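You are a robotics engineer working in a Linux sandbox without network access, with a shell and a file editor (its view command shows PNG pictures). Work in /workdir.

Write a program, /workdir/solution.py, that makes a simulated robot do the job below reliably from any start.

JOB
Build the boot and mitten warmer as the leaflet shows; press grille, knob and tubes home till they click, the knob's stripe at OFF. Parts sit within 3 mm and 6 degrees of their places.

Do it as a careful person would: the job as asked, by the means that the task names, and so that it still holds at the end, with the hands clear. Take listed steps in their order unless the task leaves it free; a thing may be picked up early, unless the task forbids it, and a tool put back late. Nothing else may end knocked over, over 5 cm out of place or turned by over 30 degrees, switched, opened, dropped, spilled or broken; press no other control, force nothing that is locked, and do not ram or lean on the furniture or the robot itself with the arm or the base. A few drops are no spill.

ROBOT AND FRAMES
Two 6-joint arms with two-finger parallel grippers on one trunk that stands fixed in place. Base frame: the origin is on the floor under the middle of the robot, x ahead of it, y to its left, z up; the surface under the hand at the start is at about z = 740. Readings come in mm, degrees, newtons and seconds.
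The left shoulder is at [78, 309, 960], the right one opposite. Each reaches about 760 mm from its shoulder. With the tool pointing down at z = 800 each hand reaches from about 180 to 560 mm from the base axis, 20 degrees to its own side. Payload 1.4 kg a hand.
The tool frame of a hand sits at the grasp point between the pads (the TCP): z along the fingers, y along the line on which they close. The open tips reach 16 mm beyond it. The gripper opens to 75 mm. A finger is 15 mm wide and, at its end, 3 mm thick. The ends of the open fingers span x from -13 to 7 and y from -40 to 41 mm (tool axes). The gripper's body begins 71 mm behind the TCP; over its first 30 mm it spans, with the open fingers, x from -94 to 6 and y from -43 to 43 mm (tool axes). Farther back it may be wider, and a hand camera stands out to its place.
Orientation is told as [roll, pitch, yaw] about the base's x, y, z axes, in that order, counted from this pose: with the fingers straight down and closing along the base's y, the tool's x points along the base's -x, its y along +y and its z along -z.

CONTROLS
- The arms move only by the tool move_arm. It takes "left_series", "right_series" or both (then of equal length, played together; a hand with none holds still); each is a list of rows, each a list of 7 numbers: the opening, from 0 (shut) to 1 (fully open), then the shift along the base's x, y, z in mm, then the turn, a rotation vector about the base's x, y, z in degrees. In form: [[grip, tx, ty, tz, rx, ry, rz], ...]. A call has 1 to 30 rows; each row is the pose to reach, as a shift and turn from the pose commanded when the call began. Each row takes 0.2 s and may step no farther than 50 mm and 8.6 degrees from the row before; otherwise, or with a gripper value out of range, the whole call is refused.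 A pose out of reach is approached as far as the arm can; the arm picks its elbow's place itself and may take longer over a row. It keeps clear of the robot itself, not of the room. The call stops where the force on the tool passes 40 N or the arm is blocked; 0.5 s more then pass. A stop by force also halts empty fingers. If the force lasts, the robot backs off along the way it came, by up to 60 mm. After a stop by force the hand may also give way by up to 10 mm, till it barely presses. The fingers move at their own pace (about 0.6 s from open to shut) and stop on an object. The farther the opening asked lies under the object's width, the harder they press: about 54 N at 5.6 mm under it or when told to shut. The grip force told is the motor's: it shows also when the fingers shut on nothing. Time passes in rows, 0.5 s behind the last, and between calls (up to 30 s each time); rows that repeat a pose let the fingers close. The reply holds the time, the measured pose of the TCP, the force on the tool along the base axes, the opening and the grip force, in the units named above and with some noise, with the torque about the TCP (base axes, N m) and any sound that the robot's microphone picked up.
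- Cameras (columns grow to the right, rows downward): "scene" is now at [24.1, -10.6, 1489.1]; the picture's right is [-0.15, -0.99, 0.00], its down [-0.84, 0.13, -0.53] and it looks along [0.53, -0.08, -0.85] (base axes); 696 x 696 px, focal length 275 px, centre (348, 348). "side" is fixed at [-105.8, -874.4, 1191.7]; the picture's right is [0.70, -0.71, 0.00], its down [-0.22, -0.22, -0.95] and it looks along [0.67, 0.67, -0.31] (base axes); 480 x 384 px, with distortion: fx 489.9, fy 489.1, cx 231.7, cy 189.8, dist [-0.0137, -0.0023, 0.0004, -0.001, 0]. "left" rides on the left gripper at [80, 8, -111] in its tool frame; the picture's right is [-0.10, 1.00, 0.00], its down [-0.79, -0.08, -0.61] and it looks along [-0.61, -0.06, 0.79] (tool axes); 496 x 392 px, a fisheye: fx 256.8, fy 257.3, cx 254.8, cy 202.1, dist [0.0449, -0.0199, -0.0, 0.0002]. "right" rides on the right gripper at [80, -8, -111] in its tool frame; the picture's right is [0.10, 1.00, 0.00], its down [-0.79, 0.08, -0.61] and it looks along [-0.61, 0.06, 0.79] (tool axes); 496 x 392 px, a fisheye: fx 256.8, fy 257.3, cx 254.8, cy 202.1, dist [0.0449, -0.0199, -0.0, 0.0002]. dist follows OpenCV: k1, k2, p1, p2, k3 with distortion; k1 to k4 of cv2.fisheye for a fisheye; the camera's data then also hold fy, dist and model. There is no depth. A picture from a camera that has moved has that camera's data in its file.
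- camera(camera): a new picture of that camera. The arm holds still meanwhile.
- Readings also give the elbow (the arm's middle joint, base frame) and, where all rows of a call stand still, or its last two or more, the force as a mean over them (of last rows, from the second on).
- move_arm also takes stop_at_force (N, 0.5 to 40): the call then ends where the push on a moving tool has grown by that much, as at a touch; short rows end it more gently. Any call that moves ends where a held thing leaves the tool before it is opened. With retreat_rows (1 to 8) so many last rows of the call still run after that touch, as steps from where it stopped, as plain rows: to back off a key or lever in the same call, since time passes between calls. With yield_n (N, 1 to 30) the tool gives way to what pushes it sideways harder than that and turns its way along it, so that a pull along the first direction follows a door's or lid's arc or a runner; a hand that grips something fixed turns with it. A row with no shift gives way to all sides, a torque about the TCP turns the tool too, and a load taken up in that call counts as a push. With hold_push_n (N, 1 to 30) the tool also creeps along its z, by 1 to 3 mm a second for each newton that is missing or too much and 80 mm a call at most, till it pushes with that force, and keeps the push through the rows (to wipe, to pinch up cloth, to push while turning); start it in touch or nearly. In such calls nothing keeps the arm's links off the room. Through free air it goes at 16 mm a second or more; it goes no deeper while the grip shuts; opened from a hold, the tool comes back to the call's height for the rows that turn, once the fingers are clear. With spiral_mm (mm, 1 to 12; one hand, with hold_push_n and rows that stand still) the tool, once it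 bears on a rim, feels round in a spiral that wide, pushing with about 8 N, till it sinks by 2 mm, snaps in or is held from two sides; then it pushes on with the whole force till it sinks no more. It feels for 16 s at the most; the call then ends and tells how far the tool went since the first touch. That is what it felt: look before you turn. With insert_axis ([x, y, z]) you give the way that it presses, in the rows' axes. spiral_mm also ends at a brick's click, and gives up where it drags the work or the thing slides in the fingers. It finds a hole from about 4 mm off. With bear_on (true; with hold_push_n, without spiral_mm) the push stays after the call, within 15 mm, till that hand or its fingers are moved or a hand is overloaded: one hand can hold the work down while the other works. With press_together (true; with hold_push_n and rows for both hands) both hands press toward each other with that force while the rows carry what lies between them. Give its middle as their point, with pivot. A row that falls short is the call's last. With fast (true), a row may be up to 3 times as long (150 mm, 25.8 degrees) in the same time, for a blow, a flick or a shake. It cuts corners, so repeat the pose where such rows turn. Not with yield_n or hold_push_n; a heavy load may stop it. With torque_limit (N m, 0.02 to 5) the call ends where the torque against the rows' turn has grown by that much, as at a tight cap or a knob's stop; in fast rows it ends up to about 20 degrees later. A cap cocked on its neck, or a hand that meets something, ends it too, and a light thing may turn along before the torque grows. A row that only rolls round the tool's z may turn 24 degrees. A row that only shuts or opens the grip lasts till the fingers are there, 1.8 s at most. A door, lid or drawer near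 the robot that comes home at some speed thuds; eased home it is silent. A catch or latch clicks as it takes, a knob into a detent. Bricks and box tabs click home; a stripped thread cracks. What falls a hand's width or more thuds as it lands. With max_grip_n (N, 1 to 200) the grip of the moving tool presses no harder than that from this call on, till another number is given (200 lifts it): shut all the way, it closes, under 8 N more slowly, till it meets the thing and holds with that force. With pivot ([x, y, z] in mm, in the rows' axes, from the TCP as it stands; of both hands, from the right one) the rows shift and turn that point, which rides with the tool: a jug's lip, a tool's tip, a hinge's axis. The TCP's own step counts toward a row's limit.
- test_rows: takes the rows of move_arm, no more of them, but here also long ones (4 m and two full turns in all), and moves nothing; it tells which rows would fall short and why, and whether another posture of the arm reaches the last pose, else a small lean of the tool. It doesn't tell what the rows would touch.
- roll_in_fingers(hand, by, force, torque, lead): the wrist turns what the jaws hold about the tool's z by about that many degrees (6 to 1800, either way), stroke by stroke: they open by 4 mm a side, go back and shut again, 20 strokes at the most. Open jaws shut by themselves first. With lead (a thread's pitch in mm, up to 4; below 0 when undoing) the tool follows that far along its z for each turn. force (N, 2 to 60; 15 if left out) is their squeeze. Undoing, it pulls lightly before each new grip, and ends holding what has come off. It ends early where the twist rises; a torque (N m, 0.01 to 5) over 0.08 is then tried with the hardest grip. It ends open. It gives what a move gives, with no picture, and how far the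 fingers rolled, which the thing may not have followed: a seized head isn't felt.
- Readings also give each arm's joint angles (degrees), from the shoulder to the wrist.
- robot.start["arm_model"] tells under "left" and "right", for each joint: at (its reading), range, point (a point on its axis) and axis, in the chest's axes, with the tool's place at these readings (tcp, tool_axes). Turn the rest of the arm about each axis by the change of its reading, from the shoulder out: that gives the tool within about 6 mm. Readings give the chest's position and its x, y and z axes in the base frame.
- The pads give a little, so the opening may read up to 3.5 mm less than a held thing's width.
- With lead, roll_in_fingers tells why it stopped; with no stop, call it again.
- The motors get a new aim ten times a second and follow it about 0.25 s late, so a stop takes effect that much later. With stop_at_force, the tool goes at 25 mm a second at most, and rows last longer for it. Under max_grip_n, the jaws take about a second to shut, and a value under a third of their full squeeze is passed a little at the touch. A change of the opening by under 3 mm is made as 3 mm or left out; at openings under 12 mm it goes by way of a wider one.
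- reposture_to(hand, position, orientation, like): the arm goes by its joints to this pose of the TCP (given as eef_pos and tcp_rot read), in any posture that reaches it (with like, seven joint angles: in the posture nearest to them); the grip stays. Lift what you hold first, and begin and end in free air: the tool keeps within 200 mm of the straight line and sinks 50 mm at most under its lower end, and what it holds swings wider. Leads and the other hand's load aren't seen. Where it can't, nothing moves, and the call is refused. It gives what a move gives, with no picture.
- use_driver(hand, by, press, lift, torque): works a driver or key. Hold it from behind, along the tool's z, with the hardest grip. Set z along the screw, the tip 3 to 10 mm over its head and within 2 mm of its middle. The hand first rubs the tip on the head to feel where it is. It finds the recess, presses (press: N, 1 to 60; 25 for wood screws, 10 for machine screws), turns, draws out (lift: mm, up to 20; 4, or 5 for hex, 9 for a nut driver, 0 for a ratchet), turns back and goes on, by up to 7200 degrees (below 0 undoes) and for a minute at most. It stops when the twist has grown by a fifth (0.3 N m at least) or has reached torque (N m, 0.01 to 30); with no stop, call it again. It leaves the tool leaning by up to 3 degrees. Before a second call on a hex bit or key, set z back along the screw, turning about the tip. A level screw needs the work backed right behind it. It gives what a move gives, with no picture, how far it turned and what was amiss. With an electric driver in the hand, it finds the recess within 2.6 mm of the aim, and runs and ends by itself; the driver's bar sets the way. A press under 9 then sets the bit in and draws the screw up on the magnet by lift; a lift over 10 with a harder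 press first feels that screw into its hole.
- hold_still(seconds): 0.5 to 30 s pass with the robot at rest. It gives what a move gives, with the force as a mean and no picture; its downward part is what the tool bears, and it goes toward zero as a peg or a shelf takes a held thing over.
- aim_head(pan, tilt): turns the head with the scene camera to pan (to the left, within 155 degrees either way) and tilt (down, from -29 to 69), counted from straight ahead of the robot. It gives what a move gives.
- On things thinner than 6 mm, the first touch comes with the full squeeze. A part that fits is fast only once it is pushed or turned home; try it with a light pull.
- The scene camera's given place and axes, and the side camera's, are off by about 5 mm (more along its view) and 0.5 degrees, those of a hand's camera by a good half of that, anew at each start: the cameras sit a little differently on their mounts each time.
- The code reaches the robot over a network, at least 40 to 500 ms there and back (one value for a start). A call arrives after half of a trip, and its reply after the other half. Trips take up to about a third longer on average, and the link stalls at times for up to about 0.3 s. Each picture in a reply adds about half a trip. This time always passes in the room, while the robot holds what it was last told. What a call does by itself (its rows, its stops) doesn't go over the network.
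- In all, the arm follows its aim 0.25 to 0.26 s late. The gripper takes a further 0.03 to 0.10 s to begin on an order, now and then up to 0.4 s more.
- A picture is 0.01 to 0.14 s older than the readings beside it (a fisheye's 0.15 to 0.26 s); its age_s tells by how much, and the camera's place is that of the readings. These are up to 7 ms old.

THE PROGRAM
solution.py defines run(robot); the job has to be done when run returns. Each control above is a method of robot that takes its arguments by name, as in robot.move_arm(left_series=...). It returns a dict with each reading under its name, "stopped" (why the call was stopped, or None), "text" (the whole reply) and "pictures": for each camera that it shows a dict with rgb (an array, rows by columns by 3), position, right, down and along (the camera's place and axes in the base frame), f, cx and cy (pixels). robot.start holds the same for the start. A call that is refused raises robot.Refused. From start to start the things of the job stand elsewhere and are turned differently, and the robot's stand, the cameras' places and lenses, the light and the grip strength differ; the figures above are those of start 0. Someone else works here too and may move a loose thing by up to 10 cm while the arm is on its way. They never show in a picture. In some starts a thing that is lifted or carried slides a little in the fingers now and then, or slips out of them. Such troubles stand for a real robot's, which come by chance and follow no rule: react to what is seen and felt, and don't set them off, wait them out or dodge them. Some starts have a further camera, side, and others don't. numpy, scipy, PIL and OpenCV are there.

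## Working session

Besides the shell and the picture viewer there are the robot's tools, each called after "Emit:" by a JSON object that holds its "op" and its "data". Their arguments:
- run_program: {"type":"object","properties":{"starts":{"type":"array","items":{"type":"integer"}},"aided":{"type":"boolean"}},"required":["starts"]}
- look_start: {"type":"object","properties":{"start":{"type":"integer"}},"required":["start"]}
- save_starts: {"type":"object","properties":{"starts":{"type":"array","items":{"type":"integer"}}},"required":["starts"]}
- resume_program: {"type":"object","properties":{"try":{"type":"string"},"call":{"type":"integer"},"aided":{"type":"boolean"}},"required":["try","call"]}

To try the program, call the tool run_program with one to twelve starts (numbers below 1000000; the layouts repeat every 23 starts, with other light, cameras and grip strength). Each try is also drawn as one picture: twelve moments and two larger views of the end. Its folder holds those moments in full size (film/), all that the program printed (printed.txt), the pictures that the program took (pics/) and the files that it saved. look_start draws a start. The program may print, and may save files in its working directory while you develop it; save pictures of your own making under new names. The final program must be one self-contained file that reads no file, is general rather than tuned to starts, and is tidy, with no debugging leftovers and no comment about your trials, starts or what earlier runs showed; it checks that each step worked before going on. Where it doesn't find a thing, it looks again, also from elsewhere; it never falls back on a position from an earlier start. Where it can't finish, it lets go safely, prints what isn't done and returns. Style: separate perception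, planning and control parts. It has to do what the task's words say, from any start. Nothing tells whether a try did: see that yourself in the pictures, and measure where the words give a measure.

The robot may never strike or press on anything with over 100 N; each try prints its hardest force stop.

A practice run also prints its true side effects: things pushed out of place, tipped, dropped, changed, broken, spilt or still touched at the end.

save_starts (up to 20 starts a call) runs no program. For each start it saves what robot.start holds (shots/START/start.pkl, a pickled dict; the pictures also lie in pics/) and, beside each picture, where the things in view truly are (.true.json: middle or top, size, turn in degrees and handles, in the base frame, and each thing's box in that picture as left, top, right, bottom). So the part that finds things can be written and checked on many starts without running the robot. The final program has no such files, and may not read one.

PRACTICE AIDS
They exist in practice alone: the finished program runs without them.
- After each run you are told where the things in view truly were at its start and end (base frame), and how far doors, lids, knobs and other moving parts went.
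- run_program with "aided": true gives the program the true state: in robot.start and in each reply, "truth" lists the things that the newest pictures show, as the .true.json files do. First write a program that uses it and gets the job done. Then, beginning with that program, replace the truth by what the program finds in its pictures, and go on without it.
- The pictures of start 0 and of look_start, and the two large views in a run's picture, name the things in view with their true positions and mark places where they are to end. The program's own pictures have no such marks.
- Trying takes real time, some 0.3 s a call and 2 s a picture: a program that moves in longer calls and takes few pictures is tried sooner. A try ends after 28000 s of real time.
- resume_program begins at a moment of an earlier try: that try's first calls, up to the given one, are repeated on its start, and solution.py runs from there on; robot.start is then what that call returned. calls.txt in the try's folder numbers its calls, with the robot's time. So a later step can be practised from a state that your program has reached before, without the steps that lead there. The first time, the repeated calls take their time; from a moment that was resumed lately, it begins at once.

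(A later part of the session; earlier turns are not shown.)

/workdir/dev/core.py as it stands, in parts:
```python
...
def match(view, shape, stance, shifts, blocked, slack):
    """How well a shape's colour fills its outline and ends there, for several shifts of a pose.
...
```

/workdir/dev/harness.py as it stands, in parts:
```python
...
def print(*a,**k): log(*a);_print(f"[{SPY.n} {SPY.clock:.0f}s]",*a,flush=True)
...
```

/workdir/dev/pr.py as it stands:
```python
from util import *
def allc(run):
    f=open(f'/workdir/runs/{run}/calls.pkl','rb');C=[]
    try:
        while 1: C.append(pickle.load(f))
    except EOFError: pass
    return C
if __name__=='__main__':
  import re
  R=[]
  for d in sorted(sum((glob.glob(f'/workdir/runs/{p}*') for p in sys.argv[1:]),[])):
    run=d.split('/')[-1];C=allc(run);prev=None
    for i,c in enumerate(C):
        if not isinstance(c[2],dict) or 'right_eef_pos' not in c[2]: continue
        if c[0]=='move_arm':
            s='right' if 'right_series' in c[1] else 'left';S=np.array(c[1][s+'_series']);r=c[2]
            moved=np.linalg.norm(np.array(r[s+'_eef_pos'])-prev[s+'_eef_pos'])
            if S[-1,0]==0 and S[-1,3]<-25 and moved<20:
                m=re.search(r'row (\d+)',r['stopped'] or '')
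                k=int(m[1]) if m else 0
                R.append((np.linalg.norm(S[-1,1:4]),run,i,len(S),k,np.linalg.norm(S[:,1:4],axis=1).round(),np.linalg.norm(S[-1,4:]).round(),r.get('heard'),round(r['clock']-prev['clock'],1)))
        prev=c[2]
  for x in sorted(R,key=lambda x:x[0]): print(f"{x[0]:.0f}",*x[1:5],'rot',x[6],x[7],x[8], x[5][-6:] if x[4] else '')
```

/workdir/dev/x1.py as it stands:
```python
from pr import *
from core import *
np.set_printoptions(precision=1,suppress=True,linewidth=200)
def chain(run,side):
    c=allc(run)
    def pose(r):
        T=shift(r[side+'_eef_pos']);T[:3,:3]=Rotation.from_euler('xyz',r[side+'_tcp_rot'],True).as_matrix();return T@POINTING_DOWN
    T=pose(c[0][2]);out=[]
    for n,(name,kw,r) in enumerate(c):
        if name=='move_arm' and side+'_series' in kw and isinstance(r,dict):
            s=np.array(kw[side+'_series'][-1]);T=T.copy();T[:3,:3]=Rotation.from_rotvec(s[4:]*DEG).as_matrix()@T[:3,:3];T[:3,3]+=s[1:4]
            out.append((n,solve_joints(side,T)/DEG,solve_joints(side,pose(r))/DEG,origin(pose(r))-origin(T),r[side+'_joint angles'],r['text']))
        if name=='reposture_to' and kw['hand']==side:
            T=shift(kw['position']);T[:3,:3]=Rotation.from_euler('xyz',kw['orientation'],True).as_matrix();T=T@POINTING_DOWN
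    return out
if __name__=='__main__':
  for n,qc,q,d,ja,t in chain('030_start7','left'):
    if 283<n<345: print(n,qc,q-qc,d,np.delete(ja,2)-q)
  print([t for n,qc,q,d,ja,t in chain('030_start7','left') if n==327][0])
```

```bash
cd /workdir; grep -h "PECK\|pop" runs/031*/log.txt | cut -c1-170 | sed 's/  */ /g'
```

```text
[261 493] PECK probe 3.2 mitt aim [ 2.7 -1.6] dip [ 0.5 -0.3 -7.7] sink [ -0.7 -1.1 -12.3] true h -11.0 tilt 0 sounds 0 0
[268 504] PECK probe 2.9 mitt aim [1.8 2.3] dip [ 0.9 0.4 -2.7] sink [ 0.6 1. -14.7] true h -13.0 tilt 1 sounds 0 0
[275 515] PECK probe 3.0 mitt aim [3. 0.1] dip [ 0.2 0.3 -5.7] sink [ -0.1 0.7 -16.9] true h -16.0 tilt 0 sounds 0 0
[284 530] PECK real mitt aim [0. 0.] dip [1.4 0.1 0.6] sink [ 0.3 -1.9 -9.2] true h -8.0 tilt 0 sounds 0 0
[309 574] PECK probe 2.3 mitt aim [1.3 1.9] dip [ 0.9 1. -5.9] sink [ 0.2 1.2 -11.4] true h -10.0 tilt 1 sounds 0 0
[316 586] PECK probe 2.6 mitt aim [0.9 2.4] dip [2.4 4.6 0. ] sink [5.5 6.3 0.2] true h 1.0 tilt 1 sounds 0 0
[323 597] PECK probe 2.8 mitt aim [-0.7 2.7] dip [ 1. 2.1 -1.5] sink [ 0.7 1.1 -10.6] true h -9.0 tilt 1 sounds 0 0
[332 611] PECK real mitt aim [0. 0.] dip [-0.1 0.8 0.2] sink [ 1.1 1.1 -7.4] true h -7.0 tilt 0 sounds 0 0
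[422 787] PECK probe 3.4 boot aim [-0.5 -3.3] dip [-0.2 -1.6 -3.6] sink [ -0.2 -1.1 -13. ] true h -13.0 tilt 1 sounds 0 0
[429 798] PECK probe 3.3 boot aim [-3. -1.4] dip [-1.1 -1.2 -2.6] sink [ 0.5 -1. -9.2] true h -9.0 tilt 1 sounds 0 0
[436 809] PECK probe 1.9 boot aim [-1. 1.6] dip [-1.2 1.5 -5.4] sink [ -0.2 0.2 -13.5] true h -13.0 tilt 1 sounds 0 0
[445 823] PECK real boot aim [0. 0.] dip [ 0.3 0.2 -4.5] sink [ 0.5 -0.4 -14. ] true h -14.0 tilt 0 sounds 0 0
[469 864] PECK probe 2.9 boot aim [ 1.8 -2.3] dip [ 0.3 -0.9 -3.7] sink [ -0. -0.7 -15.8] true h -15.0 tilt 1 sounds 0 0
[476 875] PECK probe 3.3 boot aim [0.7 3.2] dip [ 0.1 1.2 -8.5] sink [ 0.3 0.8 -14.1] true h -13.0 tilt 2 sounds 0 0
[483 886] PECK probe 2.7 boot aim [2.6 0.8] dip [ 3.8 1.4 -0.7] sink [7. 6.2 0.7] true h 1.0 tilt 2 sounds 0 0
[492 900] PECK real boot aim [0. 0.] dip [-1.9 1.3 -6.6] sink [ -1.9 1.5 -18.1] true h -17.0 tilt 1 sounds 0 0
[294 588] PECK probe 2.0 mitt aim [-0.1 2. ] dip [ 0.6 1.9 -3.3] sink [ 1.1 2.7 -8.6] true h -7.0 tilt 2 sounds 0 0
[301 599] PECK probe 3.0 mitt aim [-0.3 -2.9] dip [ 1. -3.4 -0.6] sink [ 4.7 -1.4 -0.4] true h 1.0 tilt 3 sounds 0 0
[308 611] PECK probe 4.0 mitt aim [3.5 2. ] dip [ 3.8 2.6 -0.7] sink [ 7.9 5.1 -0.5] true h 1.0 tilt 3 sounds 0 0
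[317 626] PECK real mitt aim [0. 0.] dip [-0. 1.1 -1.2] sink [ 1.7 1.9 -8.4] true h -7.0 tilt 2 sounds 0 0
[343 672] PECK probe 4.3 mitt aim [0.1 4.3] dip [2.6 5.4 0.6] sink [6.4 7.2 1.1] true h 1.0 tilt 3 sounds 0 0
[350 684] PECK probe 3.5 mitt aim [ 2.9 -1.9] dip [ 3.2 -0.9 -1.3] sink [ 1.2 -0.7 -12.9] true h -12.0 tilt 1 sounds 0 0
[357 696] PECK probe 3.9 mitt aim [-3. 2.5] dip [-1.3 3.9 0.3] sink [2.8 6. 0.6] true h 1.0 tilt 3 sounds 0 0
[366 711] PECK real mitt aim [0. 0.] dip [-0.1 -0.2 -1.9] sink [-0.3 -0.1 -9.6] true h -9.0 tilt 2 sounds 0 0
[468 911] PECK probe 2.0 boot aim [0.5 1.9] dip [-0.2 1.9 -4.1] sink [ -0.2 2.2 -12. ] true h -12.0 tilt 2 sounds 0 0
[475 922] PECK probe 3.2 boot aim [-2. -2.5] dip [-0.7 -2. -0.6] sink [ 0.8 0. -10.8] true h -10.0 tilt 2 sounds 0 0
[482 935] PECK probe 4.1 boot aim [-2.9 2.9] dip [-1.2 1.9 0. ] sink [ 0. 2. -9.4] true h -9.0 tilt 1 sounds 0 0
[491 949] PECK real boot aim [0. 0.] dip [ 0.8 -0.9 -4. ] sink [ 0.7 -0.1 -14.4] true h -14.0 tilt 1 sounds 0 0
[537 1035] PECK probe 1.9 boot aim [-1.8 0.8] dip [-0.9 -0.1 -6.4] sink [ -0.1 0.5 -13.2] true h -14.0 tilt 1 sounds 0 0
[544 1047] PECK probe 2.3 boot aim [-2.2 0.7] dip [-0.7 0.3 -3.4] sink [ -0.3 0.2 -13.8] true h -13.0 tilt 1 sounds 0 0
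[551 1058] PECK probe 2.3 boot aim [ 1.6 -1.7] dip [ 3.5 -2.9 -0.3] sink [ 8. -6.2 -0.1] true h 1.0 tilt 1 sounds 0 0
[560 1075] PECK real boot aim [0. 0.] dip [-0.1 -0.9 -8.8] sink [ -0.1 -0.9 -11.8] true h -11.0 tilt 1 sounds 0 0
[290 581] PECK probe 2.6 mitt aim [2.2 1.5] dip [3.7 2.8 0.9] sink [4.5 3.1 1.2] true h 1.0 tilt 1 sounds 0 0
[297 593] PECK probe 4.4 mitt aim [-0.9 -4.3] dip [ 0.3 -3.7 -1. ] sink [ 0. -1.9 -10.4] true h -10.0 tilt 2 sounds 0 0
[304 605] PECK probe 4.4 mitt aim [0.9 4.3] dip [1.9 4.4 1.3] sink [2.1 3.9 1.7] true h 1.0 tilt 1 sounds 0 0
[313 620] PECK real mitt aim [0. 0.] dip [-0.1 -0.1 -1.6] sink [ 0.4 -1.8 -9.7] true h -9.0 tilt 2 sounds 0 0
[338 662] PECK probe 1.7 mitt aim [-0.7 -1.6] dip [-0.2 0.3 -0.5] sink [ 0.6 0.7 -9.8] true h -8.0 tilt 0 sounds 0 0
[345 674] PECK probe 4.2 mitt aim [-4.1 -1.2] dip [-3.4 -0.1 -1. ] sink [-0.3 1. -9.1] true h -8.0 tilt 0 sounds 0 0
[352 686] PECK probe 1.8 mitt aim [1. 1.6] dip [ 1.6 1.2 -2.5] sink [ 0.6 0.4 -15.1] true h -13.0 tilt 1 sounds 0 0
[361 701] PECK real mitt aim [0. 0.] dip [-0.1 0.6 -2.5] sink [ 0.4 0.5 -13.2] true h -12.0 tilt 0 sounds 0 0
[489 946] PECK probe 2.4 boot aim [0.7 2.3] dip [-0.9 2.9 -6. ] sink [ -0.7 1.8 -12.2] true h -12.0 tilt 1 sounds 0 0
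[496 958] PECK probe 3.1 boot aim [0.6 3. ] dip [1.6 3.9 0.2] sink [3. 4.8 0.4] true h 1.0 tilt 1 sounds 0 0
[503 970] PECK probe 3.9 boot aim [ 0.7 -3.9] dip [ 0.1 -1.1 -4.9] sink [ 0.3 -0.2 -10.9] true h -11.0 tilt 1 sounds 0 0
[512 988] PECK real boot aim [0. 0.] dip [ 0.3 -1.1 -4.7] sink [ 0.1 -1.3 -13.1] true h -13.0 tilt 1 sounds 0 0
[536 1032] PECK probe 3.2 boot aim [ 3.1 -0.6] dip [ 1. -0.4 -6.2] sink [ -0.3 0.2 -16.6] true h -16.0 tilt 1 sounds 0 0
[543 1044] PECK probe 4.0 boot aim [-1. 3.9] dip [-0.9 5.4 -0.6] sink [ 2.3 7.5 -0.3] true h 1.0 tilt 1 sounds 0 0
[550 1055] PECK probe 2.1 boot aim [1.7 1.3] dip [ 1.1 1.1 -5.1] sink [ 1.1 2.4 -10.5] true h -11.0 tilt 2 sounds 0 0
[559 1069] PECK real boot aim [0. 0.] dip [-0.7 -0.4 -9.6] sink [ -0.5 -0.8 -17. ] true h -17.0 tilt 2 sounds 0 0
[278 508] PECK probe 2.1 mitt aim [-2.1 -0.2] dip [-1.4 -0.6 -2.3] sink [-0.7 -0. -9.5] true h -8.0 tilt 0 sounds 0 0
[285 519] PECK probe 3.3 mitt aim [ 0.7 -3.2] dip [ 1.7 -3.9 -0.1] sink [ 6. -5.3 -0.8] true h 1.0 tilt 1 sounds 0 0
[292 530] PECK probe 3.6 mitt aim [1.3 3.3] dip [ 3.6 4.9 -1.1] sink [ 8.5 5.5 -0.4] true h 1.0 tilt 1 sounds 0 0
[301 545] PECK real mitt aim [0. 0.] dip [ 1.5 0.7 -2.6] sink [ 1.5 0.1 -9.7] true h -8.0 tilt 1 sounds 0 0
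[325 585] PECK probe 2.1 mitt aim [ 0.5 -2. ] dip [ 1.6 -1.3 -1.8] sink [ 0.6 0.4 -12.8] true h -12.0 tilt 1 sounds 0 0
[332 596] PECK probe 1.9 mitt aim [ 1.6 -1. ] dip [ 2.2 -1.5 -3.4] sink [ 1.8 -0.5 -11.6] true h -10.0 tilt 1 sounds 0 0
[339 607] PECK probe 3.4 mitt aim [ 1.4 -3.1] dip [ 3.1 -4.8 0.5] sink [ 7.1 -5.4 -0.1] true h 1.0 tilt 1 sounds 0 0
[348 621] PECK real mitt aim [0. 0.] dip [ 1. -0.4 -2.1] sink [ 1.4 0.6 -8. ] true h -7.0 tilt 0 sounds 0 0
[427 764] PECK probe 3.8 boot aim [-2.1 -3.2] dip [ 1.2 -2.7 -0.8] sink [ 6.7 -0.1 -0.5] true h 1.0 tilt 1 sounds 0 0
[434 775] PECK probe 2.4 boot aim [ 1.1 -2.1] dip [ 0.7 -0.8 -4.4] sink [ 0.7 -0.6 -12.6] true h -11.0 tilt 2 sounds 0 0
[441 787] PECK probe 4.1 boot aim [ 3.7 -1.8] dip [ 6.6 -1.9 0.5] sink [12.9 1.4 0.4] true h 1.0 tilt 1 sounds 0 0
[450 801] PECK real boot aim [0. 0.] dip [-0.2 0.7 -0.1] sink [ 0.2 2.6 -7.1] true h -6.0 tilt 1 sounds 0 0
[495 883] PECK probe 4.4 boot aim [-2.1 -3.9] dip [-1.7 -4.5 0.5] sink [ 3.1 -5.1 0.2] true h 1.0 tilt 1 sounds 0 0
[502 894] PECK probe 1.5 boot aim [ 0.9 -1.3] dip [ 2.9 -2.4 2.3] sink [ 7.7 -1.9 1.1] true h 1.0 tilt 0 sounds 0 0
[243 483] PECK probe 3.6 mitt aim [1.3 3.4] dip [ 1.6 4. -1. ] sink [ 2.1 4.3 -1. ] true h 1.0 tilt 1 sounds 0 0
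[250 495] PECK probe 2.6 mitt aim [-2.4 1. ] dip [-1.6 0.7 -3.9] sink [ -0.2 -0.5 -11.2] true h -9.0 tilt 1 sounds 0 0
[257 508] PECK probe 3.5 mitt aim [-2.9 1.8] dip [-2.3 2.7 -0.4] sink [ -0.8 1.1 -11.4] true h -10.0 tilt 0 sounds 0 0
[266 523] PECK real mitt aim [0. 0.] dip [-0.2 0.1 -6.7] sink [ 0.3 -0.7 -13.5] true h -12.0 tilt 1 sounds 0 0
[292 567] PECK probe 2.2 mitt aim [1.4 1.7] dip [ 1.4 0.8 -6.1] sink [ 1.4 0.7 -12.4] true h -12.0 tilt 1 sounds 0 0
[299 579] PECK probe 1.6 mitt aim [-0.2 1.5] dip [-0.1 1.5 -4.5] sink [ -0. 1.6 -10.3] true h -9.0 tilt 0 sounds 0 0
[306 592] PECK probe 4.4 mitt aim [ 4.2 -1.3] dip [ 2.4 -0.6 -4.1] sink [ 1.5 -1.2 -15.7] true h -14.0 tilt 1 sounds 0 0
[315 608] PECK real mitt aim [0. 0.] dip [ 0.7 1.8 -0.1] sink [ 0.2 0.3 -10.2] true h -9.0 tilt 0 sounds 0 0
[440 868] PECK probe 3.4 boot aim [2.4 2.4] dip [2.9 2.5 0.2] sink [3.7 3.9 0.3] true h 1.0 tilt 1 sounds 0 0
[447 880] PECK probe 3.7 boot aim [-3.4 1.5] dip [-2.6 1.2 -3.4] sink [ -1.5 0.5 -13.4] true h -13.0 tilt 3 sounds 0 0
[454 892] PECK probe 2.0 boot aim [ 1.2 -1.7] dip [-0.2 0.2 -5.8] sink [ -0.4 -1. -12.5] true h -11.0 tilt 2 sounds 0 0
[463 908] PECK real boot aim [0. 0.] dip [-0.4 0.5 -5.3] sink [ -0.1 0.5 -12.6] true h -12.0 tilt 2 sounds 0 0
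[487 953] PECK probe 3.0 boot aim [-1.2 -2.8] dip [ 0.3 -2.2 0.8] sink [ 1. 0.1 -8.1] true h -8.0 tilt 0 sounds 0 0
[494 964] PECK probe 1.5 boot aim [1.5 0.4] dip [-0.9 2.3 -6.8] sink [ -0.2 1.4 -15.3] true h -14.0 tilt 2 sounds 0 0
[501 976] PECK probe 2.9 boot aim [0.1 2.9] dip [-0.7 2.8 -7.1] sink [ -0.8 2.4 -12.1] true h -11.0 tilt 2 sounds 0 0
[510 992] PECK real boot aim [0. 0.] dip [-0.1 1.3 -3.7] sink [ -0. 1.6 -12.4] true h -12.0 tilt 0 sounds 0 0
[271 514] PECK probe 2.1 mitt aim [-0.8 2. ] dip [-2. 1.7 -4.6] sink [ -1.4 2.3 -11.5] true h -10.0 tilt 0 sounds 0 0
[278 526] PECK probe 4.1 mitt aim [ 0.8 -4.1] dip [ 1.4 -3.6 -0.2] sink [ 4.1 0.5 -0.8] true h 1.0 tilt 2 sounds 0 0
[285 536] PECK probe 3.4 mitt aim [0.3 3.4] dip [-0.6 1.2 -9.1] sink [ -0.5 1. -15.8] true h -14.0 tilt 0 sounds 0 0
[294 550] PECK real mitt aim [-0. 0.] dip [ 1.3 0.6 -4.6] sink [ 0.6 0.5 -11.5] true h -10.0 tilt 0 sounds 0 0
[318 589] PECK probe 3.5 mitt aim [-1.3 -3.3] dip [-0.4 -3.3 -0.4] sink [ -0.5 0.4 -10.5] true h -8.0 tilt 1 sounds 0 0
[325 600] PECK probe 2.2 mitt aim [-1.5 1.7] dip [ 0.5 1.3 -6.3] sink [ 0.7 0.4 -12.6] true h -11.0 tilt 0 sounds 0 0
[332 612] PECK probe 3.8 mitt aim [-3.8 -0. ] dip [-3.5 -0.8 -1.2] sink [-0.5 0.5 -1. ] true h 1.0 tilt 1 sounds 0 0
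[341 629] PECK real mitt aim [0. 0.] dip [ 0.3 -0.7 -2. ] sink [ 0.4 -0.6 -12.2] true h -11.0 tilt 0 sounds 0 0
[444 825] PECK probe 4.2 boot aim [ 3.5 -2.4] dip [ 4.6 -0.6 0.9] sink [7.9 1.7 0.6] true h 1.0 tilt 1 sounds 0 0
[451 837] PECK probe 3.4 boot aim [ 2.8 -1.9] dip [4.3 0.6 0.4] sink [ 6.6 4.9 -0.2] true h 1.0 tilt 1 sounds 0 0
[458 849] PECK probe 2.1 boot aim [-1.3 1.6] dip [-0.8 2.1 -1.6] sink [ -1.3 1.1 -16.2] true h -15.0 tilt 3 sounds 0 0
[467 863] PECK real boot aim [-0. 0.] dip [-0.4 0.6 -5.3] sink [ 0.1 -0.1 -14.5] true h -14.0 tilt 2 sounds 0 0
[491 902] PECK probe 2.5 boot aim [-2.2 1.2] dip [ -0.6 -0.2 -10.5] sink [ -0.8 -0.3 -11.5] true h -11.0 tilt 2 sounds 0 0
[498 913] PECK probe 3.6 boot aim [ 1.2 -3.4] dip [ -0.6 -1.8 -12.3] sink [ -0.3 -3. -17.1] true h -17.0 tilt 2 sounds 0 0
[504 925] TEXT move_arm None pop
[505 925] PECK probe 3.6 boot aim [-0.7 3.5] dip [2.4 2.3 3.5] sink [ 2.7 2.7 -15.6] true h -17.0 tilt 2 sounds 0 1
[506 928] PECK sounds after withdraw ['pop']
[618 1158] PECK real boot aim [0. 0.] dip [-0.3 -0.1 -3.3] sink [ -2.5 0.4 -12.8] true h -11.0 tilt 1 sounds 0 0
```

```bash
cd /workdir; awk -v a=486 -v b=521 '{n=substr($0,2,3)+0; if(n>=a&&n<=b)print}' runs/031_start17/log.txt | cut -c1-200; cd dev; cat > x4.py <<'E'
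from x1 import *
c=allc('031_start17')
for n in range(505,517):
    name,kw,r=c[n]
    print(n,name,{k:(len(v),np.round(v[-1],1)) if 'series' in k else v for k,v in kw.items()})
    if isinstance(r,dict) and name!='camera': print('   ',r.get('left_eef_pos'),r.get('left_joint angles'),r.get('left_force'),[l for l in r['text'].splitlines() if not re.match(r'(left_|right_|clock|chest|head)',l)])
    elif isinstance(r,str): print('   ',r)
E
python x4.py
```

```text
[487   868]  look: left base False  
[487   868]  measure_held: sup 0.87 vis 0.58 moved 0.8mm 1.8d at [0.4 0.  7.5] ax -33.2 -0.1 ERR [-1.9  2.3  0.4] tilt est 1 true 1 
[491   874]  look: left base False  
[491   874]  measure_held: sup 0.88 vis 0.57 moved 1.0mm 0.5d at [0.8 0.1 7.2] ax -34.6 -0.0 ERR [ 2.4 -1.1  0.8] tilt est 2 true 3 
[491   874]  measure_seated: long tube True sup 0.73 vis 0.57 moved 1.5mm 0.7d lean 0.7 ERR [ 2.  -0.6 -0.4] tilt est 1 true 0 
[493   879]  steer: aim [-2.1 -3.9] F 0.0 h -4.5 circ 0 -> [-1.7 -4.5  0.5] w 44.4 
[494   883]  steer: aim [-1.7 -4.5] F 0.0 h -12.5 circ 0 -> [ 3.1 -5.1  0.2] w 44.4 
[495   883]  PECK probe 4.4 boot aim [-2.1 -3.9] dip [-1.7 -4.5  0.5] sink [ 3.1 -5.1  0.2] true h 1.0 tilt 1 sounds 0 0
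[496   885]  steer: aim [ 3.1 -5.1] F 0.0 h 12.2 circ 0 -> [ 3.1 -5.4 11.5] w 44.4 
[498   886]  look: left base False  
[498   886]  measure_held: sup 0.91 vis 0.58 moved 1.4mm 1.0d at [ 0.3 -0.   6.9] ax -34.1 -0.3 ERR [ 6.2 -1.1  3.1] tilt est 2 true 2 
[498   886]  measure_seated: long tube True sup 0.46 vis 0.57 moved 2.0mm 1.0d lean 1.0 ERR [ 2.1 -1.5 -0.5] tilt est 1 true 0 
[500   891]  steer: aim [ 0.9 -1.3] F 0.0 h -4.5 circ 0 -> [ 2.9 -2.4  2.3] w 44.4 
[501   894]  steer: aim [ 2.9 -2.4] F 0.0 h -12.5 circ 0 -> [ 7.7 -1.9  1.1] w 44.4 
[502   894]  PECK probe 1.5 boot aim [ 0.9 -1.3] dip [ 2.9 -2.4  2.3] sink [ 7.7 -1.9  1.1] true h 1.0 tilt 0 sounds 0 0
[503   896]  steer: aim [ 7.7 -1.9] F 0.0 h 13.1 circ 0 -> [20.9 -4.7 23.8] w 44.4 
[505   897]  look: left base False  
[505   897]  measure_held: sup 0.88 vis 0.59 moved 0.9mm 0.9d at [0.9 0.4 7.4] ax -34.2 -0.3 ERR [12.9 -2.1  5. ] tilt est 1 true 1 
[505   897]  measure_seated: long tube False sup 0.33 vis 0.68 moved 3.7mm 1.4d lean 1.0 ERR [ 2.1 -1.5 -0.5] tilt est 1 true 0 
[505   897] Setback: the long tube has come loose.
[505   897] clear_hands 
[508   899]  look: left base False  
[508   899]  measure_held: sup 0.91 vis 0.58 moved 0.6mm 1.2d at [1.  0.2 7.7] ax -33.9 -0.3 ERR [11.1 -2.3  4.4] tilt est 1 true 1 
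[508   899]  put_down 
[508   899]   route: left 123 min gap 5 
[509   905]   TEXT move_arm stopped in row 21 (left hand): the arm was blocked; the commanded pose is now the measured one None
[510   906] Setback: stopped in row 21 (left hand): the arm was blocked; the commanded pose is now the measured one.
[510   906] clear_hands 
[513   908]  look: left base True sup 0.83 vis 0.35 moved 7.6mm 0.4d surprise 5.3 
[513   908]  measure_held: sup 0.88 vis 0.58 moved 0.7mm 2.3d at [ 1.4 -0.4  8.1] ax -32.8 0.3 ERR [1.4 0.1 1.8] tilt est 5 true 7 
[513   908]  put_down 
[513   908]   route: left 106 min gap 1 
[515   910] Setback: a pose is out of reach.
[515   910] clear_hands 
[518   912]  look: left base True sup 0.93 vis 0.39 moved 3.8mm 0.2d surprise 9.4 
[518   912]  measure_held: sup 0.79 vis 0.58 moved 0.8mm 1.9d at [ 0.7 -0.1  7.4] ax -33.1 0.0 ERR [1.  0.1 2.8] tilt est 5 true 7 
[518   912]  put_down 
[518   912]   route: left 118 min gap 6 
[520   914] Setback: a pose is out of reach.
[520   914] clear_hands 
505 camera {'camera': 'left'}
506 move_arm {'left_series': (1, array([ 0. ,  5.7, -1.5, -5.3,  0.2, -0.8,  0.4]))}
    [624.4, 203.0, 955.4] [13.5, 64.6, 0.0, 13.9, 72.7, 112.5, 39.4] [-0.1, 0.9, 1.2] ["left joints allow a turn about the tool's z of: [0.0, -80.0]"]
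507 hold_still {'seconds': 0.5}
    [627.1, 201.8, 965.6] [13.6, 64.1, 0.0, 13.1, 72.4, 112.5, 39.4] [-1.1, 0.2, 1.5] []
508 camera {'camera': 'left'}
509 move_arm {'left_series': (21, array([   0. , -233.7,   49.2, -151.9,    3.2,    0.3,  -79.8]))}
    [587.1, 239.4, 896.0] [3.9, 77.0, 0.0, -1.1, 88.0, 74.2, -29.2] [-10.7, -0.1, -0.7] ["left joints allow a turn about the tool's z of: [0.0, -20.0]", 'stops so far: 1', 'stopped in row 21 (left hand): the arm was blocked; the commanded pose is now the measured one']
510 reposture_to {'hand': 'left', 'position': [587.0999999999999, 239.40000000000003, 896.0], 'orientation': [-5.699999999999996, -21.699999999999974, -34.300000000000004], 'like': [3.9097641933627174, 62.510587945191844, 0.0, 28.596894276790486, 72.77720854373749, 74.22869322713785, -29.236978159031356]}
    [603.3, 238.3, 926.5] [3.9, 73.5, 0.0, -0.3, 84.4, 74.1, -29.4] [5.3, 0.0, 8.7] ['stops so far: 1']
511 move_arm {'left_series': (1, array([ 0. , 16.9, -1. , 35.5, -0.5, -6.6, -0.2]))}
    [611.4, 238.2, 944.2] [3.8, 71.2, 0.0, 1.1, 82.0, 74.0, -29.3] [8.6, -0.1, 8.9] ["left joints allow a turn about the tool's z of: [90.0, -10.0]", 'stops so far: 1']
512 hold_still {'seconds': 0.5}
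    [611.9, 237.3, 945.2] [3.9, 70.9, 0.0, 1.4, 81.8, 73.9, -29.3] [4.8, 1.4, 4.1] ['stops so far: 1']
513 camera {'camera': 'left'}
514 move_arm {'left_series': (11, array([   0. , -212.8,  197. , -121.2,   -0.7,   -8.6,   40.5]))}
    [610.5, 239.8, 947.8] [3.6, 69.7, 0.0, 3.2, 81.5, 73.7, -29.6] [-8.8, -2.0, -8.1] ['left hand out of reach, approached as far as the arm can: row 1 (row 1: joint 3 at its end (1 is at the shoulder); short by 9.0 mm and 2.0 degrees)', "left joints allow a turn about the tool's z of: [0.0, -10.0]", 'stops so far: 1']
515 reposture_to {'hand': 'left', 'position': [610.5000000000001, 239.8, 947.8], 'orientation': [-0.4999999999999848, -30.000000000000004, -36.699999999999996], 'like': [3.5669204187104615, 59.455588788863345, 0.0, 24.270734167944333, 70.72741120866615, 73.70457995005624, -29.54906186238187]}
    [611.0, 238.0, 950.3] [3.7, 69.3, 0.0, 3.7, 81.1, 73.6, -29.5] [7.0, -0.4, 4.6] ['stops so far: 1']
516 move_arm {'left_series': (1, array([ 0. ,  0.3, -1.9,  2.6, -0.2, -0.3, -0.2]))}
    [611.8, 238.8, 952.6] [3.6, 68.8, 0.0, 4.2, 80.8, 73.6, -29.6] [2.1, 0.0, 0.1] ["left joints allow a turn about the tool's z of: [0.0, 0.0]", 'stops so far: 1']
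```

```bash
cd /workdir; awk -v a=453 -v b=488 '{n=substr($0,2,3)+0; if(n>=a&&n<=b)print}' runs/031_start17/log.txt | cut -c1-200; cd dev; cat > x5.py <<'E'
from x1 import *
c=allc('031_start17')
for n,qc,q,d,ja,t in chain('031_start17','left'):
    if 470<n<512: print(n,qc,q-qc,d,np.delete(ja,2)-q,c[n][2]['left_force'],len(c[n][1]['left_series']),[l for l in t.splitlines() if not re.match(r'(left_|right_|clock|chest|head)',l)])
print(c[0][2]['arm_model']['left'])
E
python x5.py
```

```text
[454   805]   look: right base True sup 0.87 vis 0.35 moved 0.9mm 0.1d surprise 1.0 
[454   805]   measure_seated: boot nozzle True sup 0.72 vis 0.69 moved 0.8mm 0.1d lean 0.5 ERR [-1.6 -1.5  0.1] tilt est 1 true 0 
[454   805] supply ======== boot nozzle (real 1096s, 104 pics)
[454   805]  next_move: boot nozzle right cost 7.3 sure True from [ 629. -243.  774.] lean 30 roll -0 to [380. -60. 774.] lean 30 hold -0 open 57 
[457   810]  look: right base False  
[457   810]  measure: boot nozzle True sup 0.88 vis 1.00 moved 5.0mm 0.1d [ 627.7 -247.4  775.7] lean 0 ERR [-5.9 -4.   1.7] tilt est 0 true 0 
[457   810]  measure: rack True sup 0.99 vis 0.67 moved 3.0mm 0.2d [ 551.7 -211.8  758. ] lean 0  
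[457   810]  next_move: boot nozzle right cost 7.2 sure True from [ 628. -247.  776.] lean 30 roll -0 to [380. -60. 774.] lean 30 hold -0 open 57 
[461   818]  look: right base False  
[461   818]  measure: boot nozzle True sup 0.66 vis 1.00 moved 1.5mm 1.0d [ 628.5 -246.6  774.7] lean 1 ERR [-5.  -3.2  0.7] tilt est 1 true 0 
[463   823]  grip: width 44.4 at [ 0.7 -0.   8.4] ax -30.1 -0.0 
[466   826]  look: right base False  
[466   826]  measure_held: sup 0.75 vis 0.59 moved 0.5mm 1.5d at [ 0.6 -0.2  8.9] ax -28.6 -0.2 ERR [-5.3 -3.2  0.1] tilt est 1 true 1 
[466   826]  put_down 
[469   831]   look: right base False  
[469   831]   measure_held: sup 0.91 vis 0.58 moved 0.8mm 1.3d at [ 1.4 -0.   8.7] ax -28.7 -0.1 ERR [-4.5  3.4  0.2] tilt est 0 true 3 
[474   840]   let_go:  
[474   840] supply ======== boot nozzle (real 1142s, 108 pics)
[474   840]  next_move: boot nozzle left cost 2.7 sure True from [380. -60. 774.] lean 35 roll 0 to (-111.0, 38.0) lean 35 hold -0 open 57 
[474   840]  route: right 106 min gap 7 
[475   846]  route: left 117 min gap 46 
[478   852]  look: left base False  
[478   852]  measure: boot nozzle True sup 0.80 vis 1.00 moved 2.8mm 0.1d [380.9 -62.5 774.7] lean 0 ERR [-2.2  1.8  0.7] tilt est 0 true 0 
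[478   852]  next_move: boot nozzle left cost 2.7 sure True from [381. -63. 775.] lean 35 roll -0 to (-111.0, 38.0) lean 35 hold -0 open 57 
[482   860]  look: left base False  
[482   860]  measure: boot nozzle True sup 0.75 vis 1.00 moved 0.9mm 0.5d [381.2 -63.  774. ] lean 0 ERR [-1.8  1.3  0. ] tilt est 0 true 0 
[484   865]  grip: width 44.4 at [ 0.8 -0.   8.2] ax -35.1 -0.0 
[487   868]  look: left base False  
[487   868]  measure_held: sup 0.87 vis 0.58 moved 0.8mm 1.8d at [0.4 0.  7.5] ax -33.2 -0.1 ERR [-1.9  2.3  0.4] tilt est 1 true 1 
476 [ 58.   24.1 108.2  18.9  96.1 -60.6] [ 0.  -0.2 -0.2  0.1 -0.2  0.3] [-0.2 -1.5  2. ] [ 0.   0.  -0.1  0.1  0.1  0. ] [2.1, -3.1, 0.5] 22 ["left joints allow a turn about the tool's z of: [50.0, -180.0]"]
479 [ 50.8  33.5 104.8   3.   89.    2.7] [-0.  -0.2 -0.6  0.5  0.   0.3] [ 1.4 -1.7  3.6] [-0.  -0.1  0.  -0.   0.  -0.1] [3.7, -2.7, 1.2] 22 ["left joints allow a turn about the tool's z of: [120.0, -110.0]"]
480 [ 50.7  33.5 104.8   3.   88.9   2.8] [ 0.1  0.2 -0.2  0.2  0.1  0. ] [-0.3 -0.3 -0.9] [ 0.  -0.   0.1 -0.1 -0.  -0. ] [0.3, -0.2, 0.2] 6 ["left joints allow a turn about the tool's z of: [120.0, -110.0]"]
483 [ 50.8  37.4 106.9  -3.4  89.1   2.7] [-0.   0.  -0.2  0.2  0.   0.1] [ 0.5 -0.4  0.5] [-0.1 -0.   0.  -0.1 -0.  -0.1] [0.4, 1.6, 1.5] 13 ["left joints allow a turn about the tool's z of: [120.0, -120.0]"]
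484 [ 50.8  37.4 106.9  -3.4  89.1   2.7] [-0.1  0.  -0.1 -0.  -0.1  0. ] [ 0.7 -0.2  0.5] [ 0.   0.   0.   0.1 -0.  -0. ] [0.5, -0.3, -0.1] 1 ["left joints allow a turn about the tool's z of: [120.0, -120.0]"]
485 [ 50.6  32.1 104.6   4.   88.9   2.6] [-0.1  0.6  0.3  0.   0.1 -0. ] [-1.4  2.8 -6.3] [-0.   0.  -0.1  0.   0.   0. ] [0.2, -0.1, -1.0] 6 ["left joints allow a turn about the tool's z of: [120.0, -120.0]"]
488 [ 12.9  51.6  34.8  63.2 110.8  39. ] [ 0.2  0.4  0.6  0.1 -0.3 -0.3] [-2.4 -1.6 -7.8] [-0.  -0.1  0.  -0.1 -0.  -0.1] [12.7, -4.7, 3.7] 15 ["left joints allow a turn about the tool's z of: [20.0, -80.0]"]
489 [ 12.9  51.1  36.4  62.  110.8  39.1] [-0.1  0.4 -0.4  0.3 -0.3 -0.2] [ 0.  -0.1 -2.1] [ 0.1  0.1 -0.2  0.2  0.1  0.1] [-2.4, 0.5, -1.2] 6 ["left joints allow a turn about the tool's z of: [20.0, -80.0]"]
492 [ 13.7  50.8  38.2  60.3 112.3  39.5] [-0.1  0.7 -0.   0.2 -0.   0. ] [-0.5  1.2 -7.3] [-0.   0.1 -0.   0.1 -0.  -0. ] [-7.0, 1.4, -2.9] 8 ["left joints allow a turn about the tool's z of: [30.0, -80.0]"]
493 [ 13.9  49.3  43.   56.6 112.2  39.4] [ 0.  -0.1  0.1  0.   0.3  0.2] [-0.2  0.5  0.3] [ 0.   0.1 -0.2  0.1 -0.  -0. ] [-3.1, 1.0, -1.2] 11 ["left joints allow a turn about the tool's z of: [160.0, -80.0]"]
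494 [ 14.   48.9  45.5  54.4 112.2  39.5] [-0.  -0.6 -0.2 -0.6  0.4 -0.2] [2.9 0.6 7.8] [ 0.   0.1 -0.2  0.1  0.  -0. ] [2.4, -0.9, 2.8] 13 ["left joints allow a turn about the tool's z of: [160.0, -80.0]"]
496 [ 13.9  54.9  28.6  65.4 112.2  39.4] [ 0.   0.8 -0.4  0.3  0.2 -0. ] [-0.1  0.8 -5.8] [-0.   0.1 -0.3  0.2 -0.   0.1] [9.3, -2.6, 1.6] 7 ["left joints allow a turn about the tool's z of: [10.0, -80.0]"]
499 [ 13.7  53.1  33.2  63.  112.   39.2] [-0.1  1.1 -1.3  1.  -0.2  0.1] [-0.4  0.6 -4.6] [ 0.   0.1 -0.   0.   0.   0. ] [4.4, -1.1, 1.1] 8 ["left joints allow a turn about the tool's z of: [10.0, -80.0]"]
500 [ 13.5  51.1  39.6  58.3 112.   39.1] [ 0.1  0.8 -1.8  1.1  0.1  0.2] [ 0.8 -0.7  1.5] [-0.   0.1 -0.1 -0.   0.   0. ] [9.8, -2.9, 2.6] 11 ["left joints allow a turn about the tool's z of: [160.0, -80.0]"]
501 [ 13.6  51.3  41.   56.7 112.1  39.2] [ 0.  -0.  -1.3  0.4  0.5  0. ] [2.6 0.7 8.1] [-0.  -0.1  0.  -0.  -0.  -0. ] [-2.3, 0.5, 1.0] 14 ["left joints allow a turn about the tool's z of: [160.0, -80.0]"]
503 [ 13.5  61.9  17.1  72.6 112.   39. ] [ 0.  -1.8  1.1 -4.6  0.4  0.3] [14.9 -3.1 19.4] [-0.   0.5 -1.   0.6 -0.   0.1] [-10.6, 2.2, 2.3] 7 ["left joints allow a turn about the tool's z of: [0.0, 0.0]"]
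506 [ 13.6  62.7  17.1  71.1 112.6  39.4] [-0.1 -0.1  0.8 -0.5 -0.2 -0. ] [ 0.2  0.4 -2.8] [-0.   1.9 -4.   2.1  0.   0.1] [-0.1, 0.9, 1.2] 1 ["left joints allow a turn about the tool's z of: [0.0, -80.0]"]
509 [  0.5  14.  135.9   4.8  64.4 -42.7] [   3.4   48.5 -107.3   68.     9.9   13.5] [196.6 -12.4  89.7] [ -0.   14.5 -29.7  15.2  -0.    0. ] [-10.7, -0.1, -0.7] 21 ["left joints allow a turn about the tool's z of: [0.0, -20.0]", 'stops so far: 1', 'stopped in row 21 (left hand): the arm was blocked; the commanded pose is now the measured one']
511 [  3.9  60.6  25.1  71.6  74.1 -29.4] [-0.1 -2.   1.6 -2.7 -0.1  0.1] [ 7.4 -0.2 12.7] [  0.   12.5 -25.6  13.1   0.    0. ] [8.6, -0.1, 8.9] 1 ["left joints allow a turn about the tool's z of: [90.0, -10.0]", 'stops so far: 1']
{'at': [-15.83, 12.82, 0.0, 90.86, 75.5, 90.48, -16.17], 'range': [[-148.0, 173.0], [-88.0, 118.0], [0.0, 0.0], [2.0, 175.0], [-88.0, 88.0], [2.0, 178.0], [-118.0, 118.0]], 'point': [[60.0, 300.0, -40.9], [79.2, 305.4, 0.0], [79.2, 305.4, 0.0], [135.6, 321.4, 257.4], [378.3, 390.2, 257.8], [417.3, 401.3, 184.3], [379.7, 391.0, 148.5]], 'axis': [[0.0, 0.0, -1.0], [-0.2728, 0.9621, 0.0], [0.0, 0.0, 0.0], [-0.2728, 0.9621, 0.0], [-0.2728, 0.9621, 0.0], [0.962, 0.2728, 0.0143], [-0.0115, -0.0119, 0.9999]], 'slides': [False, False, False, False, False, False, False], 'tcp': [337.2, 392.8, 17.0], 'tool_axes': [[-0.9999, 0.0059, -0.0114], [0.0058, 0.9999, 0.012], [0.0115, 0.0119, -0.9999]]}
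```

```bash
cd /workdir; awk -v a=503 -v b=600 '{n=substr($0,2,3)+0; if(n>=a&&n<=b)print}' runs/031_start22/log.txt | grep -v "steer:\|look:" | cut -c1-190
```

```text
[504   925]  TEXT move_arm None pop
[505   925]  PECK probe 3.6 boot aim [-0.7  3.5] dip [2.4 2.3 3.5] sink [  2.7   2.7 -15.6] true h -17.0 tilt 2 sounds 0 1
[506   928]  PECK sounds after withdraw ['pop']
[506   928]  fit 
[506   928]   route: right 52 min gap -19 
[510   933]   measure_held: sup 0.86 vis 0.59 moved 0.7mm 1.4d at [-0.   0.2  7.4] ax -43.7 -0.5 ERR [1.9 0.9 1.2] tilt est 2 true 3 
[510   933]   measure_seated: long tube False sup 0.12 vis 0.77 moved 0.9mm 0.5d lean 1.7 ERR [-103.    21.1   87.1] tilt est 2 true 90 
[510   933] Setback: the long tube has come loose.
[510   933] clear_hands 
[513   935]  measure_held: sup 0.81 vis 0.59 moved 0.9mm 1.5d at [-0.3  0.2  7.2] ax -43.5 -0.4 ERR [4.  2.3 3.3] tilt est 2 true 3 
[513   935]  put_down 
[513   935]   route: right 118 min gap 15 
[516   942]   measure_held: sup 0.91 vis 0.58 moved 0.6mm 1.7d at [0.2 0.  6.9] ax -43.3 -0.3 ERR [-5.4 -0.4  2.5] tilt est 0 true 2 
[521   951]   let_go:  
[521   951] put_right 
[521   951]  righting_move: long tube left cost 3.9 sure True from [559.  65. 842.] lean 30 roll -0 to (111.0, 38.0) lean 30 hold 46 open 44 
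[525   960]  measure_seated: long tube False sup 0.08 vis 0.72 moved 1.0mm 0.9d lean 1.7 ERR [-103.    21.1   87.1] tilt est 2 true 90 
[528   963]  measure_seated: long tube False sup 0.13 vis 0.64 moved 0.9mm 0.8d lean 1.7 ERR [-103.    21.1   87.1] tilt est 2 true 90 
[531   966]  measure_seated: long tube False sup 0.27 vis 0.73 moved 2.1mm 1.7d lean 1.7 ERR [-103.    21.1   87.1] tilt est 2 true 90 
[531   966] Setback: the long tube is not in its place.
[531   966] clear_hands 
[531   966] supply ======== long tube (real 1301s, 122 pics)
[534   968]  measure_seated: long tube False sup 0.27 vis 0.71 moved 1.7mm 1.5d lean 0.0 ERR [-105.7   18.8   86.5] tilt est 0 true 90 
[534   968]  find_stuck: False sup 0.35 vis 0.73 moved 0.7mm 0.3d ERR [-105.7   18.2   96. ] tilt est 0 true 90 
[534   968]  survey 
[534   968]   route: left 113 min gap 40 
[536   974]   find: long tube [661.2  46.6 757.6] lean 90 ERR [-2.9 -1.   1.6] tilt est 90 true 90 
[536   974]  survey: lost: [] 
[536   974]  next_move: long tube right cost 14.4 sure True from [661.  47. 758.] lean 48 roll -7 to [ 320. -180.  756.] lean 48 hold -58 open 44 cpu 13s
[539   994]  measure: long tube True sup 0.83 vis 1.00 moved 1.3mm 0.3d [663.2  46.  756. ] lean 90 ERR [-1.  -1.5 -0. ] tilt est 90 true 90 
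[539   994]  find_foot 
[539   994]   weigh_ends: 0.5 
[542   999]   measure: long tube True sup 0.72 vis 1.00 moved 0.6mm 0.4d [666.1  47.7 755.5] lean 90 ERR [ 2.   0.1 -0.5] tilt est 90 true 90 
[542   999]   weigh_ends: 2.3 
[545  1004]   measure: long tube True sup 0.75 vis 0.47 moved 3.8mm 2.6d [661.7  47.4 755.4] lean 90 ERR [-2.4 -0.2 -0.6] tilt est 90 true 90 
[545  1004]   weigh_ends: 1.5 
[548  1007]   measure: long tube True sup 0.82 vis 0.60 moved 1.2mm 0.4d [662.1  46.  755.3] lean 90 ERR [-2.  -1.6 -0.7] tilt est 90 true 90 
[548  1007]   weigh_ends: 2.4 
[551  1011]   measure: long tube True sup 0.85 vis 0.51 moved 0.4mm 0.3d [663.3  47.1 755.7] lean 90 ERR [-0.8 -0.5 -0.3] tilt est 90 true 90 
[551  1011]   weigh_ends: 0.4 
[551  1011]  find_foot: odds 7.1 axis [ 0.2  1.  -0. ] 
[551  1011]  next_move: long tube right cost 16.2 sure True from [663.  47. 756.] lean 48 roll -7 to [ 320. -180.  756.] lean 48 hold -58 open 44 cpu 15s
[555  1034]  measure: long tube True sup 0.78 vis 1.00 moved 0.7mm 0.1d [666.4  50.3 755.2] lean 90 ERR [ 2.3  2.7 -0.8] tilt est 90 true 90 
[559  1043]  grip: width 30.4 at [-38.4  -0.   51.4] ax -138.0 -0.0 
[562  1046]  measure_held: sup 0.83 vis 0.71 moved 3.5mm 0.7d at [-37.5  -0.4  54.7] ax -138.4 -0.6 ERR [ 8.4  4.5 -0.3] tilt est 90 true 90 
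[562  1046]  put_down 
[562  1046]   route: right 108 min gap 14 
[565  1051]   measure_held: sup 0.84 vis 0.72 moved 0.5mm 0.2d at [-36.9  -0.5  54.6] ax -138.5 -0.4 ERR [-3.   1.9  1.3] tilt est 89 true 91 
[570  1060]   let_go:  
[570  1060] supply ======== long tube (real 1399s, 132 pics)
[570  1060]  next_move: long tube left cost 5.0 sure True from [ 320. -180.  756.] lean 36 roll 0 to (111.0, 38.0) lean 54 hold 0 open 44 
[571  1065]  route: left 119 min gap 26 
[574  1071]  measure: long tube True sup 1.00 vis 0.98 moved 1.0mm 0.2d [ 311.5 -180.7  755.4] lean 90 ERR [-2.6  2.  -0.6] tilt est 90 true 90 
[574  1071]  measure: rack True sup 0.92 vis 0.66 moved 3.5mm 0.0d [ 448.8 -274.2  758. ] lean 0  
[574  1071]  find_foot 
[574  1071]   weigh_ends: 2.0 
[574  1071]  find_foot: odds 9.1 axis [-0.  1.  0.] 
[574  1071]  next_move: long tube left cost 5.2 sure True from [ 312. -181.  755.] lean 36 roll 0 to (111.0, 38.0) lean 54 hold 0 open 44 
[578  1079]  measure: long tube True sup 0.92 vis 1.00 moved 0.1mm 0.0d [ 313.6 -179.6  756.6] lean 89 ERR [-0.6  3.   0.6] tilt est 89 true 90 
[582  1088]  grip: width 30.8 at [ 1.3 -0.   9. ] ax 53.8 0.0 
[585  1091]  measure_held: sup 0.90 vis 0.81 moved 0.3mm 0.5d at [1.3 0.2 8.8] ax 54.1 0.3 ERR [-1.6  2.3  1.1] tilt est 89 true 89 
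[585  1091]  fit 
[585  1091]   route: left 102 min gap 15 
[589  1100]   measure_held: sup 0.95 vis 0.73 moved 0.8mm 0.4d at [1.9 0.  9.4] ax 54.0 0.3 ERR [-0.5  0.4  1.2] tilt est 0 true 1 
[592  1109]   seek: True 
[593  1113]   TEXT move_arm None snap
[593  1113]   press_home: press: True 
[595  1116]   let_go:  
[597  1117]   measure_seated: long tube True sup 0.99 vis 0.75 moved 1.0mm 0.2d lean 0.2 ERR [-0.  -1.1  0.5] tilt est 0 true 0 
[597  1117] supply ======== boot nozzle (real 1456s, 137 pics)
[597  1117]  next_move: boot nozzle right cost 3.6 sure True from [ 362. -481.  774.] lean 52 roll 0 to (111.0, 38.0) lean 53 hold -0 open 57 
[597  1117]  route: left 113 min gap 9 
```

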